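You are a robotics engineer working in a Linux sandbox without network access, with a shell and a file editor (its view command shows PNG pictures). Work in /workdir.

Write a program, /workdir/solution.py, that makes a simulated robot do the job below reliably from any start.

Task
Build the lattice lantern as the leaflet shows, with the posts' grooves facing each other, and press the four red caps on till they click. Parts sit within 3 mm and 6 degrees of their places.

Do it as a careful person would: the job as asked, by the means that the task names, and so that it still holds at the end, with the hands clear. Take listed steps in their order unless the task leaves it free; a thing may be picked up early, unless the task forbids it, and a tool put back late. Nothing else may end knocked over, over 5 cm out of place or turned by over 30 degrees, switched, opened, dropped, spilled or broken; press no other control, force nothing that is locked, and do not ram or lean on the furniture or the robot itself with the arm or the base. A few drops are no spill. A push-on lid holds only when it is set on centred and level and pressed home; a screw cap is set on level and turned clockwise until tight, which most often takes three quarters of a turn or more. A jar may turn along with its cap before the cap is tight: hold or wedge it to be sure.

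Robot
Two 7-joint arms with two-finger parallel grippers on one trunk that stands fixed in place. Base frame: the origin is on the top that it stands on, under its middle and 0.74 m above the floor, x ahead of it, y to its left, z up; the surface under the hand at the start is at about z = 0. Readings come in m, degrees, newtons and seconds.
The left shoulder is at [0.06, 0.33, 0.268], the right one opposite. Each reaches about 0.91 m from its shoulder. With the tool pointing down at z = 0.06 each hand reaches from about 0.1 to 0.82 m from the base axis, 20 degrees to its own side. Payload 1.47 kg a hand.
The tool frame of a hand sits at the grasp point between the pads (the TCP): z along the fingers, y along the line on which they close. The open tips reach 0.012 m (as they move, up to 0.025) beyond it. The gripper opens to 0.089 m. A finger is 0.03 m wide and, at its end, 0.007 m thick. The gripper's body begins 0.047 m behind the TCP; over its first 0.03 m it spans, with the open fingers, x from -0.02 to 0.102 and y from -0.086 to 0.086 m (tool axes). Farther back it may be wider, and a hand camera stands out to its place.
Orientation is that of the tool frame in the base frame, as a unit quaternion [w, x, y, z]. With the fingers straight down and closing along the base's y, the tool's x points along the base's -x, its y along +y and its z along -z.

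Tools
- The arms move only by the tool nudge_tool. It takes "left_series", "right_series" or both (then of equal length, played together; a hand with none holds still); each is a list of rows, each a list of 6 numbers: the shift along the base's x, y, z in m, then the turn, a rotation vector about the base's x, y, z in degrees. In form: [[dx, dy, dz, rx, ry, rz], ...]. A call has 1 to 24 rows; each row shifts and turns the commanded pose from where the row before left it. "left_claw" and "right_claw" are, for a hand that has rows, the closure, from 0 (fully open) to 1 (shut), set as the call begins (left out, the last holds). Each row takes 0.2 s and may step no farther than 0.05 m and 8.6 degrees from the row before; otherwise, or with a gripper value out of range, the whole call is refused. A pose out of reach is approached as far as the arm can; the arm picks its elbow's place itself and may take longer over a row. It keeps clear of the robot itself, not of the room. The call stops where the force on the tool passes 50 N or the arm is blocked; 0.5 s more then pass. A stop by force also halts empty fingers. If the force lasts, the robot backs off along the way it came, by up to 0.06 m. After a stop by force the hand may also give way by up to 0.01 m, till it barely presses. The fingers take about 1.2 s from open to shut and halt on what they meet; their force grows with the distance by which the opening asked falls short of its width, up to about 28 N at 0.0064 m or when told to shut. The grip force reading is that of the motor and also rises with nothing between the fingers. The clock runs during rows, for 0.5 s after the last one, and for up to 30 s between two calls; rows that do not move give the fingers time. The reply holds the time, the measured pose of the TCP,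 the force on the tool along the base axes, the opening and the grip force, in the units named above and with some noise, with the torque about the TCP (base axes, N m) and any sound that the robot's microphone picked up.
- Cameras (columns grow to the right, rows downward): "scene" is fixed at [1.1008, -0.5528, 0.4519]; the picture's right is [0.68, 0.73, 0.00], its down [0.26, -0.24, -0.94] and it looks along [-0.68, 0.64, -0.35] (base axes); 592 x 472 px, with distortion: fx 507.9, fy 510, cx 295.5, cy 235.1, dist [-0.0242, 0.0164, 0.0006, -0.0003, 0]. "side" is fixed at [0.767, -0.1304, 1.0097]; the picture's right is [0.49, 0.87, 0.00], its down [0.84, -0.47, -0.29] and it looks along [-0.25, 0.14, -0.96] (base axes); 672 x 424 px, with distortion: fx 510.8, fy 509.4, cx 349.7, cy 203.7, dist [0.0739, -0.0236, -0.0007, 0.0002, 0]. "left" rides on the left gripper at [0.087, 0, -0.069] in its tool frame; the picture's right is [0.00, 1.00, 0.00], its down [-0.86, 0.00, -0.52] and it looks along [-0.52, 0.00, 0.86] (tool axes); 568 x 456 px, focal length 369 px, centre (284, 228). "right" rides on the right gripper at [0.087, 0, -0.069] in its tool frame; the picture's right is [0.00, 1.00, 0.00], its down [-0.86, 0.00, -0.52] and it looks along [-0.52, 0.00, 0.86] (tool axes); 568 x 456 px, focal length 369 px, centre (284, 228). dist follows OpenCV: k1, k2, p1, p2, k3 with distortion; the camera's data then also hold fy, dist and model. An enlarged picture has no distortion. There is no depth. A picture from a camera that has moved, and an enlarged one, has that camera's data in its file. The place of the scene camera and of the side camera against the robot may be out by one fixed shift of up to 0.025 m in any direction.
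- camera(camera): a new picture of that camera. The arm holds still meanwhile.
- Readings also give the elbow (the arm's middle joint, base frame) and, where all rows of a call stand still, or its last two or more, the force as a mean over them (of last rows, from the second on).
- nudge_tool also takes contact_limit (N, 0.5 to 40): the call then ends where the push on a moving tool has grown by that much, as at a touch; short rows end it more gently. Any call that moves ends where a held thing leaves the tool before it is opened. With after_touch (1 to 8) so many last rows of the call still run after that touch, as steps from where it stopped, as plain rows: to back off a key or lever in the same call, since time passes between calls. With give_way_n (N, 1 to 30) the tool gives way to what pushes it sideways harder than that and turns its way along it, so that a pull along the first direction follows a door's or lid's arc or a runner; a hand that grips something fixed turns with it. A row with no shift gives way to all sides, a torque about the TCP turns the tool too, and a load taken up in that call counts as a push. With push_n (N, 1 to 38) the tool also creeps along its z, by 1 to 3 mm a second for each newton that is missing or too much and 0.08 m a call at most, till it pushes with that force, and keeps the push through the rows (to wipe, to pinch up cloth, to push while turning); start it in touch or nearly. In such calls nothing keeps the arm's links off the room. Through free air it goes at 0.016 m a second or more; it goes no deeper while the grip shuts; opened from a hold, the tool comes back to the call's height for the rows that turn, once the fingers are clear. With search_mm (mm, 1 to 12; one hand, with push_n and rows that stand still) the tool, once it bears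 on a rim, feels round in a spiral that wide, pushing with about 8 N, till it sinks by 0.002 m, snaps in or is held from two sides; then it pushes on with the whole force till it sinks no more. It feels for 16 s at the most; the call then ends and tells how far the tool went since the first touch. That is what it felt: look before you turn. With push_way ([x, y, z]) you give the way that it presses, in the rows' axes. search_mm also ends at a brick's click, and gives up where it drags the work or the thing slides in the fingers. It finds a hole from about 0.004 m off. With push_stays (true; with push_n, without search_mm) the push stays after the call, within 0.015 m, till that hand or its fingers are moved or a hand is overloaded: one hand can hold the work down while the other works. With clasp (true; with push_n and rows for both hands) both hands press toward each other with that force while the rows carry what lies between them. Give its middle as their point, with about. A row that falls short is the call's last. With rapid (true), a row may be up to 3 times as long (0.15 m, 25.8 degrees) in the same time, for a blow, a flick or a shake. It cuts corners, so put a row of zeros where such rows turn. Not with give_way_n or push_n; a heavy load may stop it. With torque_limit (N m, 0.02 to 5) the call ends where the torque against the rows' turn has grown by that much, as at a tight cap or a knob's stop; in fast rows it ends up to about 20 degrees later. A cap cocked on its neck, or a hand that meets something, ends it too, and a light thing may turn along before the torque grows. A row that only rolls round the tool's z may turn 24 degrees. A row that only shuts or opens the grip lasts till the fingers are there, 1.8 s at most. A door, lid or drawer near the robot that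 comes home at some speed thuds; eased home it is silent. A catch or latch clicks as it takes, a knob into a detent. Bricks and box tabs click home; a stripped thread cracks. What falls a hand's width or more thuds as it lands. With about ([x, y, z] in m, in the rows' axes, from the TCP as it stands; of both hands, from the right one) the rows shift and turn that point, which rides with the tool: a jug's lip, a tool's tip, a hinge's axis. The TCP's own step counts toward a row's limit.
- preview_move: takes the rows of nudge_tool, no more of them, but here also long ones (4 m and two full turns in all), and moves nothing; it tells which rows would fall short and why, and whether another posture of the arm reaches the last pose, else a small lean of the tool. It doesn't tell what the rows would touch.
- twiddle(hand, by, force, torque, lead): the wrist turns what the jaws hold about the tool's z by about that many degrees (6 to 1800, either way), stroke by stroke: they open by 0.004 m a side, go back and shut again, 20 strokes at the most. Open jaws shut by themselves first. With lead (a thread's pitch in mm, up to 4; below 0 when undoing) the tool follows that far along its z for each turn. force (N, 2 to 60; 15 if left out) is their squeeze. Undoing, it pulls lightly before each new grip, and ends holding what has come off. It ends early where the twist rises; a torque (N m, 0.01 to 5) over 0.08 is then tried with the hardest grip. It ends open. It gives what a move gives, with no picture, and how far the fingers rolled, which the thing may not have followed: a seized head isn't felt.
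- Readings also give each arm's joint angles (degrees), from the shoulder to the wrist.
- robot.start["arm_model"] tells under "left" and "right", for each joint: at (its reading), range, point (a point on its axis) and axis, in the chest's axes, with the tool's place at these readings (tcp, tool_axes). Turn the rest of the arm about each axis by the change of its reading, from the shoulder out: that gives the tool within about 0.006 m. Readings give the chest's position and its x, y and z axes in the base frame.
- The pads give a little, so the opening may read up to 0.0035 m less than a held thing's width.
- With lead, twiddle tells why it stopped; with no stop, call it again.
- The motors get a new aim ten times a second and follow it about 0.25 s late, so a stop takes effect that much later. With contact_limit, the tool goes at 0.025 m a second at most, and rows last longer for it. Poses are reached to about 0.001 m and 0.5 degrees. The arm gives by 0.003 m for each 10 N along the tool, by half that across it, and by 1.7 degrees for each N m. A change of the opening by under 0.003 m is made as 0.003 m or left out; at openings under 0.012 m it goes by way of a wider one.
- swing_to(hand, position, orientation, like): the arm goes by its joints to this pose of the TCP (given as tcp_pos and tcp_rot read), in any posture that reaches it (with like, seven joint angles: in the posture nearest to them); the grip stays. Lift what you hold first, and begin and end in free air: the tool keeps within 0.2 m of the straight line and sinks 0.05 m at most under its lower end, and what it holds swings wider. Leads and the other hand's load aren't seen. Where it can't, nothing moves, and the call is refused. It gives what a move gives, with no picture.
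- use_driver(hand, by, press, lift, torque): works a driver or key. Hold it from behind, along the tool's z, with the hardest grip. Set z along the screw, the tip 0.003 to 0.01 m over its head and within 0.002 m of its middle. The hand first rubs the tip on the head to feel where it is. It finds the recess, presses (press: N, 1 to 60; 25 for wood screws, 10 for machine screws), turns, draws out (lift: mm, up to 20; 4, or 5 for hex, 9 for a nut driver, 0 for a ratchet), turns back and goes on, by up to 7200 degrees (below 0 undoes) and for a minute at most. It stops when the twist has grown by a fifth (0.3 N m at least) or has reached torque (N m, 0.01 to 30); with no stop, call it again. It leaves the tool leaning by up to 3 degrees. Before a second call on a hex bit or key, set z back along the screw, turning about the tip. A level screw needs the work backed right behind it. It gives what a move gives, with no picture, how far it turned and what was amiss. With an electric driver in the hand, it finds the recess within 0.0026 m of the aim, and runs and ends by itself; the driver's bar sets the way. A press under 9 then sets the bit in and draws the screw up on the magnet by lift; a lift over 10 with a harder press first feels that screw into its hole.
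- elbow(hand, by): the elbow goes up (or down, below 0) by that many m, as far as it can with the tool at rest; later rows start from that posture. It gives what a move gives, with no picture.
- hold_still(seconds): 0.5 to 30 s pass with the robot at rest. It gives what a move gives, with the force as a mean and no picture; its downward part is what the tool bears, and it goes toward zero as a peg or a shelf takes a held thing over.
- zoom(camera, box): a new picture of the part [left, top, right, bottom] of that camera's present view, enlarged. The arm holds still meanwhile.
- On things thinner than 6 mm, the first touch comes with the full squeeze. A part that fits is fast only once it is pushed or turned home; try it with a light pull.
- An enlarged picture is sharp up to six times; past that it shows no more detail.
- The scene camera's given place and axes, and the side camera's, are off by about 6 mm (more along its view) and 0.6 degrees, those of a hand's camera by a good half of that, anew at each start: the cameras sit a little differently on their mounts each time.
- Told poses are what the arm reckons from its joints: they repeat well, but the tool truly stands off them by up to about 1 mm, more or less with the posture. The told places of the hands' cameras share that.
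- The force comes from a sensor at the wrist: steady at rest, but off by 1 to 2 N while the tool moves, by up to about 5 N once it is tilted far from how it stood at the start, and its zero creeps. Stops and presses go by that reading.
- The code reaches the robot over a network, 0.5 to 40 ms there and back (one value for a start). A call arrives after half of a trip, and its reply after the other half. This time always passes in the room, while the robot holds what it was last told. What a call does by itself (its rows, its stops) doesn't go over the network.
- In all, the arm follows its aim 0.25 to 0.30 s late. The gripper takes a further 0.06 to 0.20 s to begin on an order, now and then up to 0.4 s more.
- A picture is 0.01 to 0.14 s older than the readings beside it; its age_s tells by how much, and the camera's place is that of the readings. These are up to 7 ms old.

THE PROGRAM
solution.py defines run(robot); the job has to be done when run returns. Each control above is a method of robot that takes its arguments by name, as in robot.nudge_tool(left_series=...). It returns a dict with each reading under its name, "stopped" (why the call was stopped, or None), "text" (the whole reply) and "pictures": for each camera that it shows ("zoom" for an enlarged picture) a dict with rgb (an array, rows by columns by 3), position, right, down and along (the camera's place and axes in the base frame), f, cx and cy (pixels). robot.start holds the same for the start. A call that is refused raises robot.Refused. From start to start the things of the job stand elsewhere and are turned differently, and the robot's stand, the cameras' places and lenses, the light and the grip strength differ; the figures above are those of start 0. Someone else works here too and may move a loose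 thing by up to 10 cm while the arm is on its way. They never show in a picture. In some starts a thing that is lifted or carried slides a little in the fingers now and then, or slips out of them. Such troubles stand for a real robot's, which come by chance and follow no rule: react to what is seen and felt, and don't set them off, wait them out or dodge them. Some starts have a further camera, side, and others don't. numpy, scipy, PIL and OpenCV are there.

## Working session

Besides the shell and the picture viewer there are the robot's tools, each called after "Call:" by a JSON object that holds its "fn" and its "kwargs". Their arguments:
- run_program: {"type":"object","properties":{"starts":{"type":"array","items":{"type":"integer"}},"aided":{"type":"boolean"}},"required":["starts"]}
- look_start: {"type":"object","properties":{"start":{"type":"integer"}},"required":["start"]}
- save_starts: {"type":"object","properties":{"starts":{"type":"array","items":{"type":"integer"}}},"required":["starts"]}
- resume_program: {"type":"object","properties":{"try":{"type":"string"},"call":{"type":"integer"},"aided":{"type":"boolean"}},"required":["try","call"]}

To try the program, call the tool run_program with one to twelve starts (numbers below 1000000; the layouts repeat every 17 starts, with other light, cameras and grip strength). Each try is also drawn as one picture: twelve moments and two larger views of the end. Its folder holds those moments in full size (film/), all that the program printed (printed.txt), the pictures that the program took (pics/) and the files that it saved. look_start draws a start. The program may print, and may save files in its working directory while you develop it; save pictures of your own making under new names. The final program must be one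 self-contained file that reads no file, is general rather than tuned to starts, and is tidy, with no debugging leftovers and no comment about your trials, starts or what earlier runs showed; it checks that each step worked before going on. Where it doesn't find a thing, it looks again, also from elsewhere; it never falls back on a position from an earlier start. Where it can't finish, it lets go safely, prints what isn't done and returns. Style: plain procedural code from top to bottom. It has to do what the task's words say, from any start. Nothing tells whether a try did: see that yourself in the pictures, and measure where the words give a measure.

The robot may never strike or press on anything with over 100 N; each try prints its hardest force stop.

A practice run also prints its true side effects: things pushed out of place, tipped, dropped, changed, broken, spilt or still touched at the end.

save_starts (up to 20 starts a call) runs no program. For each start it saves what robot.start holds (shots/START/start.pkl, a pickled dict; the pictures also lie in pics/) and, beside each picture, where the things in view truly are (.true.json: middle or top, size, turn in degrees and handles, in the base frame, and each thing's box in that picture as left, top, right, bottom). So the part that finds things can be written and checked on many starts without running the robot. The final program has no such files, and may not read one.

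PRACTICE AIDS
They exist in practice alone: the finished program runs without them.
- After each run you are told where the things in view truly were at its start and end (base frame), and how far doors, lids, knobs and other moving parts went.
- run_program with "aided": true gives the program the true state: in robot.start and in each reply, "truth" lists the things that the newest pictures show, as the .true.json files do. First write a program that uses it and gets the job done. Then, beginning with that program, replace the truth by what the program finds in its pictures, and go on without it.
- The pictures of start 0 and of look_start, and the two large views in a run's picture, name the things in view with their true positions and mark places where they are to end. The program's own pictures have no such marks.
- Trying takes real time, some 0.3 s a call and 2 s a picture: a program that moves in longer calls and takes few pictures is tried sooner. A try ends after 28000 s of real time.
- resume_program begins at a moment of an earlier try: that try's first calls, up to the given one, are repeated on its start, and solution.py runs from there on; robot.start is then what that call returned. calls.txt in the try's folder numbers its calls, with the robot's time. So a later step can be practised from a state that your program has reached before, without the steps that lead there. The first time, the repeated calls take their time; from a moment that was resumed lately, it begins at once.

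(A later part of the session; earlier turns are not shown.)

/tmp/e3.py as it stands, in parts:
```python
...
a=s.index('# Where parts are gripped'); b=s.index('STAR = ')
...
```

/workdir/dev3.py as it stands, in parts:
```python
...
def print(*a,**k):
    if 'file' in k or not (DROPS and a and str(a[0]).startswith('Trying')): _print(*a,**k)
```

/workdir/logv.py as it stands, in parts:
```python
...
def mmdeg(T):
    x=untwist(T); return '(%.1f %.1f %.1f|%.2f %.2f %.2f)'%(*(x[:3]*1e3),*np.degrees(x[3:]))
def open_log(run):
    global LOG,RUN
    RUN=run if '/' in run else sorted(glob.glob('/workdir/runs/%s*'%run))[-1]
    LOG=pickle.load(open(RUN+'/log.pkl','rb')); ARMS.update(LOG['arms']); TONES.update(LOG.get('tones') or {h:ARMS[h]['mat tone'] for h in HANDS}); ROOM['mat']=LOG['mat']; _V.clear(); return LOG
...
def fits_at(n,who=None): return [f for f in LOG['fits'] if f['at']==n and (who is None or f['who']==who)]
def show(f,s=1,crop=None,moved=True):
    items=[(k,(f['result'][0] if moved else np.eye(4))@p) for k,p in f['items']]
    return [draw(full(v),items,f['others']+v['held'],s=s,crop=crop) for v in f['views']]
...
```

```bash
cd /workdir && cat src/30_fit.py src/35_detect.py
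```

```text
# ---------------------------------------------------------------- fitting a part's edges to pictures

def project(view, points):
    """Pixels (column, row) and depths of points."""
    local = (points - view["pose"][:3, 3]) @ view["pose"][:3, :3]
    depth = np.maximum(local[..., 2], 1e-3)
    return local[..., :2] / depth[..., None] * view["f"] + view["centre"], depth


def sample(image, pixels, outside=0):
    pixels = np.clip(pixels, -1e4, 1e4).astype(np.float32)
    flat = pixels.reshape(-1, 2)
    rows = np.pad(flat, ((0, -len(flat) % 1024), (0, 0))).reshape(-1, 1024, 2)
    values = cv2.remap(image, rows, None, cv2.INTER_LINEAR, borderValue=(outside,) * 4)
    return values.reshape((-1,) + image.shape[2:])[:len(flat)].reshape(pixels.shape[:-1] + image.shape[2:])


def hidden(eye, points, form, pose, margin):
    """Which points the body hides from the eye, when it is grown by margin."""
    eye, points = carry(inv(pose), eye), carry(inv(pose), points)
    ray = eye - points
    along = np.clip(np.einsum("ij,ij->i", form["middle"] - points, ray) / (ray ** 2).sum(axis=1), 0, 1)
    near = np.flatnonzero(norm(points + along[:, None] * ray - form["middle"], axis=1) < form["radius"] + 0.002)
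    result = np.zeros(len(points), bool)
    for planes in form["hulls"] if len(near) else []:
        slope = ray[near] @ planes[:, :3].T
        at = (margin - points[near] @ planes[:, :3].T - planes[:, 3]) / np.where(np.abs(slope) < 1e-9, 1e-9, slope)
        enter = np.where(slope <= -1e-9, at, 0).max(axis=1)
        result[near] |= np.maximum(enter, 0) < np.where(slope > -1e-9, at, 1).min(axis=1)
    return result


def visible_edges(view, items, others, most=400):
    """Evenly spread edge points that this view sees: places, outward normals in the picture, and which are outlines."""
    eye = view["pose"][:3, 3]
    found = []
    for number, (kind, pose) in enumerate(items):
        form = SHAPES[kind]
        sight = unit(carry(inv(pose), eye) - form["point"])
        front = np.einsum("ijk,ik->ij", form["faces"], sight) > 0
        outline = front[:, 0] != front[:, 1]
        use = outline | (form["sharp"] & front[:, 0])
        way, sight, outline, faces = form["way"][use], sight[use], outline[use], form["faces"][use]
        across = unit(np.cross(way, sight))
        out = faces.sum(axis=1)
        across *= np.where(np.einsum("ij,ij->i", across, out) < 0, -1, 1)[:, None]
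        inset = out / (1 + np.maximum(np.einsum("ij,ij->i", faces[:, 0], faces[:, 1]), 0))[:, None]
        points = form["point"][use] + form["rounding"] * (np.where(outline[:, None], across, unit(out)) - inset)
        turned = pose[:3, :3].T
        found.append(np.c_[carry(pose, points), way @ turned, across @ turned, outline, np.full(len(way), number),
                           carry(pose, form["point"][use])])
    found = np.concatenate(found)
    pixels, depth = project(view, found[:, :3])
    keep = (depth > 0.03) & (sample(view["clear"], pixels) > 0.99)
    found, pixels = found[keep], pixels[keep]
    way = project(view, found[:, :3] + found[:, 3:6])[0] - pixels
    run = np.cumsum(norm(way, axis=1))
    keep = np.diff(run // max(3.0, run[-1] / most), prepend=-1) > 0 if len(run) else []
    found, pixels, way = found[keep], pixels[keep], way[keep]
    keep = np.ones(len(found), bool)
    for kind, pose in items:
        keep &= ~hidden(eye, found[:, 11:], SHAPES[kind], pose, -0.00015)
    for kind, pose in others:
        keep &= ~hidden(eye, found[:, 11:] + 0.002 * unit(eye - found[:, 11:]), SHAPES[kind], pose, 0.0007)
    found, pixels, way = found[keep], pixels[keep], unit(way[keep])
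    normal = way[:, ::-1] * [1, -1]
    outward = project(view, found[:, :3] + 1e-4 * found[:, 6:9])[0] - pixels
    normal *= np.where(np.einsum("ij,ij->i", normal, outward) < 0, -1, 1)[:, None]
    return found[:, :3], pixels, normal, found[:, 9] > 0, found[:, 10].astype(int)


def edge_evidence(view, items, others, pivot, reach):
    """For each visible edge point: how it moves with the pose, and the colour steps found across it."""
    points, pixels, normal, outline, item = visible_edges(view, items, others)
    if not len(points):
        return None
    depth = project(view, points)[1]
    pull = np.c_[normal * view["f"], -np.einsum("ij,ij->i", normal, pixels - view["centre"])] / depth[:, None]
    pull = pull @ view["pose"][:3, :3].T @ pivot[:3, :3]
    slopes = np.c_[pull, np.cross(carry(inv(pivot), points), pull)]
    line = pixels[:, None] + np.arange(-reach - 2, reach + 3)[:, None] * normal[:, None]
    beside = normal[:, None, ::-1] * [1, -1]
    colours = sum(sample(view["image"], line + k * beside) for k in (-2, -1, 0, 1, 2)) / 5
    step = norm(colours[:, 2:] - colours[:, :-2], axis=2)
    before, here, after = step[:, :-2], step[:, 1:-1], step[:, 2:]
    contrast = here / (colours[:, 2:-2].mean(axis=2) + 40)
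    peak = (here > before) & (here >= after) & (contrast > 0.035) & (sample(view["clear"], line[:, 2:-2]) > 0.99)
    strength = peak * contrast / (contrast + 0.1)
    for number, (kind, _) in enumerate(items):
        mine = outline & (item == number)
        if mine.any():
            match = sample(likeness(view, SHAPES[kind]["colour"]), line[mine])
            strength[mine] *= 0.6 + 0.4 * (match[:, :-4] - match[:, 4:])
    strength[~outline] *= 0.7
    offset = np.arange(-reach, reach + 1) + 0.5 * (after - before) / np.maximum(2 * here - before - after, 1e-6) * peak
    return slopes, strength, offset, outline, depth / view["f"]


def gather_evidence(views, items, others, pivot, reach):
    found = [edge_evidence(view, items, others + view["held"], pivot, reach) for view in views]
    found = [f for f in found if f is not None]
    return [np.concatenate(column) for column in zip(*found)] if found else None


def search_step(slopes, strength, spread, offset, rng):
    """The step of the pose, within its spread, that lays most edge points on colour steps."""
    reach = strength.shape[1] // 2
    places = np.arange(-reach, reach + 1)
    rows = np.arange(len(slopes)) * len(places) + reach
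    best, scale = np.zeros((1, 6)), 1.0
    for _ in range(7):
        width = np.maximum(norm(slopes * spread, axis=1) * scale * 0.9, 1.5)
        ramp = places * 0.5 / width[:, None]
        smooth = np.maximum(np.maximum.accumulate(strength + ramp, axis=1) - ramp,
                            np.maximum.accumulate((strength - ramp)[:, ::-1], axis=1)[:, ::-1] + ramp)
        tries = np.r_[best, best[rng.integers(len(best), size=500)] + rng.normal(size=(500, 6)) * spread * scale]
        moved = np.rint(np.clip(tries @ slopes.T, -reach, reach)).astype(int)
        score = smooth.ravel()[moved + rows].mean(axis=1) - 0.004 * (((tries + offset) / spread) ** 2).sum(axis=1)
        best, scale = tries[np.argsort(-score)[:6]], scale * 0.6
    return best[0]


def fit(views, items, others, spread, pivot=None):
    """Moves the items (kind, pose) as one rigid thing, about a pivot, until their edges lie on the pictures' edges.

    spread is how far off they may be: three shifts in mm and three turns in degrees, in the pivot's axes.
    Returns the motion, the share of the outline that the pictures bear out, and the motion's information matrix.
    """
    if pivot is None:
        pivot = shift(*np.mean([carry(pose, SHAPES[kind]["middle"]) for kind, pose in items], axis=0))
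    spread = np.r_[np.array(spread[:3]) / 1000, np.radians(spread[3:])]
    rng = np.random.default_rng(0)
    state = np.eye(4)
    size = max(SHAPES[kind]["radius"] for kind, _ in items)
    scale = max(view["f"] / norm(view["pose"][:3, 3] - pivot[:3, 3]) for view in views)
    wide = int(np.clip(2.5 * scale * (spread[:3].max() + size * spread[3:].max()), 8, 90))
    for stage in range(5):
        motion = pivot @ state @ inv(pivot)
        evidence = gather_evidence(views, [(kind, motion @ pose) for kind, pose in items], others, pivot,
                                   (wide, max(wide // 2, 8), 5, 4, 4)[stage])
        if evidence is None or len(evidence[0]) < 12:
            return np.eye(4), 0.0, np.diag(spread ** -2.0)
        slopes, strength, offset, outline, pixel = evidence
        if stage < 2:
            some = slice(None, None, len(slopes) // 400 + 1)
            step = search_step(slopes[some], strength[some], spread * (1, 0.3)[stage], untwist(state) * (1, 0.3)[stage], rng)
        else:
            step, rows = np.zeros(6), np.arange(len(slopes))
            for _ in range(4):
                slack = np.maximum(0.00025 / pixel, 1.0) * (1.6, 1.1, 0.8)[stage - 2]
                miss = offset - (slopes @ step)[:, None]
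                weight = strength / (1 + (miss / slack[:, None]) ** 2) ** 2
                nearest = weight.argmax(axis=1)
                weight, miss = weight[rows, nearest], miss[rows, nearest]
                information = (slopes.T * weight) @ slopes + np.diag(spread ** -2.0)
                step += np.linalg.solve(information, slopes.T @ (weight * miss) - (untwist(state) + step) / spread ** 2)
        state = twist(step) @ state
    agreed = (weight > 0.04) & (np.abs(miss) < np.maximum(0.0005 / pixel, 1.2))
    return pivot @ state @ inv(pivot), (agreed & outline).sum() / (outline.sum() + 5), information


# ---------------------------------------------------------------- finding parts by colour

def tones(image, pale=None):
    """Colours as COLOURS gives them. Channels that are burnt out are filled in as they would be for a pale colour."""
    logs = np.log(cv2.GaussianBlur(image, (0, 0), 0.9) + 4)
    if pale is not None:
        tint = np.float32([pale[0], 0, pale[1]])
        logs = np.where(image > 247, (logs - tint).max(axis=2, keepdims=True) + tint, logs)
    return logs @ np.float32([[1, 0, 1 / 3], [-1, -1, 1 / 3], [0, 1, 1 / 3]])


def greenish(tone):
    return (tone[..., 0] < -0.1) & (np.abs(tone[..., 1]) < 0.12) & (tone[..., 2] > 3.6)


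def mat_tone(images):
    """The mat's colour in a camera's pictures; other colours are judged against it."""
    tone = np.concatenate([tones(np.float32(image))[::4, ::4].reshape(-1, 3) for image in images])
    return np.median(tone[greenish(tone)], axis=0)


def likeness(view, colour):
    """For each pixel, from 0 to 1, how much it looks like this colour. The paper in a cherry lattice counts as cherry."""
    if colour not in view:
        light, shade, tolerance = COLOURS[colour]
        scale = np.float32([1, 1, 0.07]) / tolerance
        lit = TONES[view["camera"]] + np.float32(light)
        off = (tones(view["image"], lit if light[2] > 0.5 else None) - lit) * scale
        way = np.float32(np.subtract(shade, light)) * scale
        off -= np.clip(off @ way / (way @ way), 0, 1)[..., None] * way
        view[colour] = 1 / (1 + np.einsum("ijk,ijk->ij", off, off) ** 3)
        if colour == "white":
            view[colour][(view["image"].min(axis=2) > 215) & (np.ptp(view["image"], axis=2) < 25)] = 1
        if colour == "cherry":
            framed = cv2.morphologyEx(view[colour], cv2.MORPH_CLOSE, np.ones((int(0.07 * view["f"]) * 2 + 1,) * 2))
            view[colour] = np.maximum(view[colour], framed * likeness(view, "lattice"))
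    return view[colour]


def ground(points, margin=0.0):
    """The height of the mat, grown by margin, or of the table under points."""
    local = (points[..., :2] - ROOM["mat"][:2, 3]) @ ROOM["mat"][:2, :2]
    return MAT_TOP * (np.abs(local) < MAT_HALF + margin).all(axis=-1)


def grid(centre, half, cell):
    """Points on the table, in rows along x, that cover a rectangle about a pose."""
    x, y = np.meshgrid(np.arange(-half[0], half[0], cell), np.arange(-half[1], half[1], cell), indexing="ij")
    return carry(centre, np.stack([x, y, 0 * x], axis=2)) * [1, 1, 0]


def find_mat(views, near, doubt, yaws):
    """The mat's pose (its y along the long side), looked for within doubt of a pose and at these turns from it."""
    cell = doubt / 30
    size = tuple(np.rint(2 * MAT_HALF[::-1] / cell).astype(int))
    greens = [np.float32(greenish(tones(view["image"]))) * view["clear"] for view in views]
    best = (0, None)
    for yaw in yaws:
        points = grid(near @ turn("z", yaw), MAT_HALF + doubt, cell) + [0, 0, MAT_TOP]
        seen = np.max([sample(green, project(view, points)[0]) for view, green in zip(views, greens)], axis=0)
        score = cv2.blur(seen, size, borderType=cv2.BORDER_CONSTANT)
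        score -= 0.5 * cv2.blur(seen, (size[0] + 4, size[1] + 4), borderType=cv2.BORDER_CONSTANT)
        if score.max() > best[0]:
            middle = points[score > score.max() - 1e-4].mean(axis=0)
            best = (score.max(), shift(*middle[:2]) @ turn("z", heading(near) + yaw))
    return best[1] if best[0] > 0.08 else None


def outside(kind, points):
    """About how far points (in the part's frame) lie outside the part; below 0 inside it."""
    return np.min([(points @ planes[:, :3].T + planes[:, 3]).max(axis=-1) for planes in SHAPES[kind]["hulls"]], axis=0)


def resting(kind, tilt):
    """The part turned by tilt and set down with its middle over the origin."""
    middle, low = carry(tilt, SHAPES[kind]["middle"]), carry(tilt, SHAPES[kind]["corners"])[:, 2].min()
    return shift(-middle[0], -middle[1], -low) @ tilt


def probes(kind, up):
    """Points just inside a part, and points just beside it when its direction up is upright."""
    form, rng = SHAPES[kind], np.random.default_rng(0)
    points = rng.choice(form["skin"], 3000) + rng.normal(size=(3000, 3)) * max(0.004, form["radius"] / 30)
    shaded = hidden(10 * up, points, form, np.eye(4), 0.003) | hidden(-10 * up, points, form, np.eye(4), 0.003)
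    return form.get("inner", points[outside(kind, points) < -0.0012][:48]), form.get("beside", points[~shaded][:48])


def occupancy(views, colour, points, free):
    """From 0 to 1, how far the views that see these points agree that the colour is there."""
    total, count, least = np.zeros((3,) + points.shape[:-1], np.float32)
    for view, clear in zip(views, free):
        pixels = project(view, points)[0]
        match, clear = sample(likeness(view, colour), pixels), sample(clear, pixels)
        total, count, least = total + match * clear, count + clear, np.maximum(least, (1 - match) * clear)
    return np.where(count > 0.5, (total / np.maximum(count, 0.5) + 1 - least) / 2, 0.25).astype(np.float32)


def silhouette(view, items):
    mask = np.zeros(view["clear"].shape, np.uint8)
    for kind, pose in items:
        for body in SHAPES[kind]["bodies"]:
            pixels, depth = project(view, carry(pose, body.reshape(-1, 3)))
            if depth.min() > 0.01:
                cv2.fillConvexPoly(mask, cv2.convexHull(np.rint(pixels).astype(np.int32)), 1)
    return mask


def openings(views, kind, others, height=0.0):
    """For each view, the pixels left free by the fingers, by panels, by parts of this one's colour and by higher ones."""
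    others = [(k, pose) for k, pose in others if SHAPES[k]["colour"] in ("cherry", SHAPES[kind]["colour"])
              or (k != "leaflet" and carry(pose, SHAPES[k]["middle"])[2] > max(0.055, height + 0.02))]
    return [view["clear"] * (1 - cv2.dilate(silhouette(view, others + view["held"]), np.ones((3, 3), np.uint8)))
            for view in views]


def colour_score(views, kind, pose, free):
    """How much of the part's colour the views show within its outline, less half of that just around it."""
    sums = np.zeros((2, 3))
    for view, clear in zip(views, free):
        inner = silhouette(view, [(kind, pose)])
        around = cv2.dilate(inner, np.ones((11, 11), np.uint8)) - cv2.dilate(inner, np.ones((5, 5), np.uint8))
        for row, mask in zip(sums, (inner, around)):
            row += cv2.mean(likeness(view, SHAPES[kind]["colour"]) * clear, mask)[0] * mask.sum(), np.vdot(mask, clear), mask.sum()
    return np.dot(sums[:, 0] / (np.maximum(sums[:, 1], 0.3 * sums[:, 2]) + 20), [1, -0.5])


def candidates(views, kind, free, centre, half, most):
    """Rough poses of a part at rest within a rectangle: the best for each way that it can lie, and how odd that is."""
    cell = max(0.002, SHAPES[kind]["radius"] / 35)
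    points = grid(centre, np.add(half, SHAPES[kind]["radius"]), cell)
    points[..., 2] = ground(points, 0.006)
    rows, columns = points.shape[:2]
    pad = int(SHAPES[kind]["radius"] / cell) + 10
    layers, found = {}, []
    for tilt, yaws, oddness in SHAPES[kind]["rests"]:
        rest = resting(kind, tilt)
        inner, beside = probes(kind, rest[2, :3])
        weights = np.r_[np.full(len(inner), 1 / len(inner)), np.full(len(beside), -0.7 / len(beside))]
        yaws = np.arange(0, yaws, np.clip(0.25 / SHAPES[kind]["radius"], 4, 15))
        scores = np.zeros((len(yaws), rows, columns), np.float32)
        for score, yaw in zip(scores, yaws):
            for weight, (x, y, z) in zip(weights, carry(turn("z", yaw) @ rest, np.r_[inner, beside])):
                level, i, j = round(z / 0.008), round(x / cell) + pad, round(y / cell) + pad
                if level not in layers:
                    raised = points + [0, 0, level * 0.008]
                    layers[level] = np.pad(occupancy(views, SHAPES[kind]["colour"], raised, free), pad)
                score += np.float32(weight) * layers[level][i:i + rows, j:j + columns]
        best = scores.max(axis=0)
        peaks = np.argwhere((best > 0.3) & (best >= cv2.dilate(best, np.ones((11, 11), np.uint8))))
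        for i, j in sorted(peaks, key=lambda peak: -best[tuple(peak)])[:most]:
            yaw = heading(centre) + yaws[scores[:, i, j].argmax()]
            both_ways = abs(rest[2, 2]) < 0.1 and kind in ROUND + ("post",)
            found += [(shift(*points[i, j]) @ turn("z", yaw + flip) @ rest, oddness) for flip in (0, 180)[:1 + both_ways]]
    return found


def spots_of(views, kind, free, centre, half, most):
    """The places within a box where most of the part's colour is gathered."""
    cell = max(0.004, SHAPES[kind]["radius"] / 12)
    heights = centre[2, 3] + np.arange(-half[2], half[2], cell)
    points = grid(centre, half, cell)[:, :, None] + heights[:, None] * [0, 0, 1]
    filled = np.float32(occupancy(views, SHAPES[kind]["colour"], points, free) > 0.6)
    size = int(1.4 * SHAPES[kind]["radius"] / cell) + 1
    inner, outer = (uniform_filter(filled, (side, side, 3), mode="constant") for side in (size, 2 * size))
    peaks = (inner - outer > 0.02) & (inner - outer >= maximum_filter(inner - outer, size))
    return points[peaks][np.argsort((outer - inner)[peaks])[:most]]


def tumbled(views, kind, others, centre, half, most):
    """Rough poses of a part that may lie at any slant, and on other things, within a box."""
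    form, rng, found, low = SHAPES[kind], np.random.default_rng(0), [], centre[2, 3] - half[2]
    free = openings(views, kind, [(k, pose) for k, pose in others if carry(pose, SHAPES[k]["middle"])[2] > low - 0.04], low)
    for spot, (tilt, _, _) in product(spots_of(views, kind, free, centre, half, most), form["rests"]):
        inner, beside = probes(kind, tilt[2, :3])
        points = carry(tilt, np.r_[inner, beside] - form["middle"])
        weights = np.r_[np.full(len(inner), 1 / len(inner)), np.full(len(beside), -0.5 / len(beside))]
        places, turns = np.tile(spot, (480, 1)), Rotation.from_rotvec(np.outer(np.arange(480) * np.pi / 240, [0, 0, 1]))
        for scale in 0.72 ** np.arange(10):
            places = places + rng.normal(size=(480, 3)) * scale * form["radius"] / 4
            turns = Rotation.from_rotvec(rng.normal(size=(480, 3)) * scale * 0.4) * turns
            score = occupancy(views, form["colour"], places[:, None] + points @ turns.inv().as_matrix(), free) @ weights
            best = np.tile(np.argsort(-score)[:12], 40)
            places, turns = places[best], turns[best]
        found += [twist(np.r_[places[0], turns[0].as_rotvec()]) @ turn("z", flip) @ tilt @ shift(*-form["middle"])
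                  for flip in (0, 180)[:1 + (kind in ROUND + ("post",))]]
    return found


def overlap(a, b):
    """The share of item a that lies inside item b, or close to it if they have the same colour."""
    margin = 0.0025 if SHAPES[a[0]]["colour"] == SHAPES[b[0]]["colour"] else -0.001
    return np.mean(outside(b[0], carry(inv(b[1]) @ a[1], SHAPES[a[0]]["skin"][::5])) < margin)


def borne_out(views, kind, pose, others):
    """How well the views show the edges of a shape at this pose: above 0 if they are there."""
    evidence = gather_evidence(views, [(kind, pose)], others, pose, 4)
    if evidence is None:
        return 0
    _, strength, offset, _, pixel = evidence
    strength = (strength * (np.abs(offset) < np.maximum(0.0005 / pixel, 1)[:, None])).max(axis=1)
    return (strength - 0.3).sum() / (len(strength) + 15)


def turn_post(views, pose, others):
    """The post's pose, turned so that its pin, its tenon and its two grooves lie where the views show their edges."""
    ends = [fit(views, [("post", end)], others, (0.5, 0.5, 0.5, 0.3, 0.3, 0.3))[0] @ end
            for end in (pose, pose @ shift(z=0.118) @ turn("x", 180))]
    same, flipped = (borne_out(views, "ends", end, others) for end in ends)
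    pose = ends[1] if flipped > max(same + 0.08, 0.03) else pose
    grooves = np.array([borne_out(views, "groove", pose @ turn("z", 90 * side), others) for side in range(4)])
    dbg("   ends", round(same * 100), round(flipped * 100), "grooves", (grooves * 100).round())  #DBG
    return pose @ turn("z", 90 * np.argmax(grooves + np.roll(grooves, -1)))


def cost_of(choice):
    return choice["cost"]


def scored(views, kind, others, fitted):
    """Gives each fit a cost, by its edges' support and the colour that the others leave to it. The best comes first."""
    heights = [carry(entry["pose"], SHAPES[kind]["middle"])[2] for entry in fitted]
    free = openings(views, kind, others, min(heights, default=0))
    return sorted((dict(entry, cost=2 + entry["handicap"] - entry["support"] - colour_score(views, kind, entry["pose"], free))
                   for entry in fitted), key=cost_of)


def scored_fits(views, kind, others, tries, pivot=None):
    """Fits a part from each (pose, spread, handicap). Returns the fits, the best first."""
    fitted = []
    for pose, spread, handicap in tries:
        motion, support, _ = fit(views, [(kind, pose)], others, spread, pivot)
        fitted.append(dict(pose=motion @ pose, support=support, handicap=handicap))
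    return scored(views, kind, others, fitted)


def possible(kind, pose, others):
    """Whether a part can lie so: neither sunk into the table nor inside another thing."""
    corners, supports = carry(pose, SHAPES[kind]["corners"]), (kind + " rack", STEPS.get(kind, {}).get("host"))
    return ((corners[:, 2] - ground(corners, -0.01)).min() > -0.015
            and all(overlap((kind, pose), item) < 0.2 for item in others if item[0] not in supports))


def distinct(views, kind, count, others, fitted, limit):
    """Up to count parts (kind, pose) from the fits below this cost. Each is judged by what the earlier ones leave."""
    found = []
    fitted = sorted((entry for entry in fitted if entry["cost"] < limit + 0.2 and possible(kind, entry["pose"], others)), key=cost_of)
    while fitted and fitted[0]["cost"] < limit and len(found) < count:
        found.append((kind, fitted[0]["pose"]))
        fitted = [entry for entry in fitted if possible(kind, entry["pose"], found[-1:])]
        if fitted and fitted[0]["cost"] > SURE / 2 and len(found) < count:
            fitted = scored(views, kind, others + found, fitted)
    return found


def find(views, kind, count, others, centre, half, guesses=(), boxes=()):
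    """The poses of up to count parts of this kind that the views show within a rectangle, besides the others.

    If too few of them stand or lie plainly, they are also looked for at a slant, within each box (centre, half).
    """
    starts = [*guesses, *candidates(views, kind, openings(views, kind, others), centre, half, 2 * count + 2)]
    fitted = scored_fits(views, kind, others, [(pose, SHAPES[kind]["doubt"], oddness) for pose, oddness in starts])
    if kind in STEPS:
        poor = [entry for entry in fitted[:2 * count + 1] if 0.4 < entry["cost"] < 1.5]
        fitted += scored_fits(views, kind, others, [(entry["pose"], LEANING, entry["handicap"] + 0.1) for entry in poor])
    for box in boxes:
        sure = distinct(views, kind, count, others, fitted, SURE)
        if len(sure) < count:
            for pose in tumbled(views, kind, others + sure, *box, count - len(sure) + 3):
                fitted += scored_fits(views, kind, others, [(pose, spread, 0.1) for spread in (SHAPES[kind]["doubt"], LEANING)])
    dbg('   scores', kind, [(round(2 - float(f["cost"]), 2), round(f["handicap"], 2)) for f in sorted(fitted, key=cost_of)[:count + 3]])  #DBG
    return [turn_post(views, pose, others) if kind == "post" else pose
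            for _, pose in distinct(views, kind, count, others, fitted, LIKELY)]
```

```bash
cd /workdir && cat > /tmp/t35.py <<'E'
exec(open('/workdir/logv.py').read())
L=open_log('033_start123')
ims=[]
for n in (888,960,1137):
    F=fits_at(n); print(n,len(F))
    for f in F: print('  ',f['who'],f['spread'],mmdeg(f['items'][0][1]),'->',mmdeg(f['result'][0]@f['items'][0][1]),round(f['result'][1],2))
    ims+=show(F[0],s=1)
cv2.imwrite('v/a.png',np.vstack([np.hstack(ims[i::2]) for i in range(2)]))
E
python /tmp/t35.py | head -80
```

```text
888 10
   scored_fits (3, 3, 4, 9, 9, 4) (640.9 218.9 -7.4|9.03 8.88 90.19) -> (641.8 219.1 -8.1|8.38 8.07 90.49) 0.74
   scored_fits (3, 3, 4, 9, 9, 4) (643.3 217.3 0.0|0.00 0.00 90.46) -> (641.8 219.1 -8.1|8.34 8.01 90.50) 0.74
   scored_fits (3, 3, 4, 9, 9, 4) (643.2 191.3 0.0|0.00 0.00 105.57) -> (639.2 193.6 -4.4|22.94 3.58 96.75) 0.44
   scored_fits (3, 3, 4, 9, 9, 4) (611.1 171.4 12.0|0.00 0.00 14.87) -> (610.8 170.3 10.5|-1.33 4.49 11.88) 0.1
   scored_fits (3, 3, 4, 9, 9, 4) (609.4 249.5 12.0|0.00 0.00 4.79) -> (608.7 248.5 5.0|0.24 4.25 3.25) 0.18
   scored_fits (3, 3, 4, 9, 9, 4) (629.3 217.2 6.4|69.07 69.62 69.62) -> (630.7 218.9 5.5|67.89 68.16 71.15) 0.72
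   scored_fits (3, 3, 4, 9, 9, 4) (613.5 271.4 18.4|90.00 -0.20 -0.20) -> (613.7 275.7 18.3|93.00 1.56 -0.11) 0.11
   scored_fits (4, 4, 5, 20, 20, 12) (641.8 219.1 -8.1|8.38 8.07 90.49) -> (641.9 219.0 -8.1|8.35 8.10 90.47) 0.75
   scored_fits (4, 4, 5, 20, 20, 12) (641.8 219.1 -8.1|8.34 8.01 90.50) -> (641.8 219.1 -8.1|8.73 7.85 90.69) 0.76
   scored_fits (4, 4, 5, 20, 20, 12) (630.7 218.9 5.5|67.89 68.16 71.15) -> (630.6 218.9 5.6|67.93 68.26 71.15) 0.73
960 7
   scored_fits (3, 3, 4, 9, 9, 4) (640.5 218.8 -6.8|8.73 8.22 90.41) -> (641.5 219.0 -6.3|7.60 6.74 90.74) 0.76
   scored_fits (3, 3, 4, 9, 9, 4) (642.7 217.1 0.0|0.00 0.00 90.46) -> (641.4 219.0 -6.3|7.53 6.71 90.73) 0.76
   scored_fits (3, 3, 4, 9, 9, 4) (642.6 185.1 0.0|0.00 0.00 85.42) -> (639.7 185.8 -3.8|5.40 13.15 86.55) 0.47
   scored_fits (3, 3, 4, 9, 9, 4) (612.5 171.3 12.0|0.00 0.00 19.91) -> (612.5 169.1 10.3|-4.96 0.37 20.21) 0.13
   scored_fits (3, 3, 4, 9, 9, 4) (626.7 217.1 6.4|69.07 69.62 69.62) -> (630.5 218.7 6.5|67.70 68.30 70.67) 0.73
   scored_fits (3, 3, 4, 9, 9, 4) (630.7 194.2 6.4|66.60 73.31 73.31) -> (630.8 194.6 6.4|67.48 68.30 70.47) 0.34
   scored_fits (4, 4, 5, 20, 20, 12) (630.5 218.7 6.5|67.70 68.30 70.67) -> (630.5 218.7 6.4|67.71 68.30 70.67) 0.73
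1137 11
   scored_fits (3, 3, 4, 9, 9, 4) (640.6 219.2 -6.0|7.74 8.66 89.90) -> (641.6 219.1 -6.6|7.27 6.40 90.81) 0.73
   scored_fits (3, 3, 4, 9, 9, 4) (642.8 217.7 0.0|0.00 0.00 90.46) -> (641.6 219.1 -6.6|7.29 6.29 90.87) 0.73
   scored_fits (3, 3, 4, 9, 9, 4) (646.7 189.7 0.0|0.00 0.00 95.49) -> (640.2 189.5 -5.7|11.58 10.66 90.49) 0.52
   scored_fits (3, 3, 4, 9, 9, 4) (614.6 165.8 12.0|0.00 0.00 29.99) -> (613.9 165.0 8.2|-2.12 3.79 26.65) 0.17
   scored_fits (3, 3, 4, 9, 9, 4) (608.9 249.9 12.0|0.00 0.00 4.79) -> (607.3 250.2 8.1|3.74 6.57 4.76) 0.14
   scored_fits (3, 3, 4, 9, 9, 4) (628.8 217.7 6.4|69.07 69.62 69.62) -> (630.5 218.7 6.2|67.88 68.29 70.99) 0.74
   scored_fits (3, 3, 4, 9, 9, 4) (630.8 194.8 6.4|66.60 73.31 73.31) -> (630.8 194.0 6.1|67.34 68.23 70.44) 0.32
   scored_fits (3, 3, 4, 9, 9, 4) (666.0 167.6 6.4|4.24 125.30 125.30) -> (670.7 171.1 6.5|-0.95 -122.71 -128.42) 0.14
   scored_fits (4, 4, 5, 20, 20, 12) (630.5 218.7 6.2|67.88 68.29 70.99) -> (630.5 218.7 6.2|67.93 68.34 70.98) 0.73
   scored_fits (4, 4, 5, 20, 20, 12) (641.6 219.1 -6.6|7.29 6.29 90.87) -> (641.6 219.1 -6.6|7.35 6.35 90.86) 0.73
   scored_fits (4, 4, 5, 20, 20, 12) (641.6 219.1 -6.6|7.27 6.40 90.81) -> (641.6 219.1 -6.6|7.28 6.38 90.82) 0.73
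```

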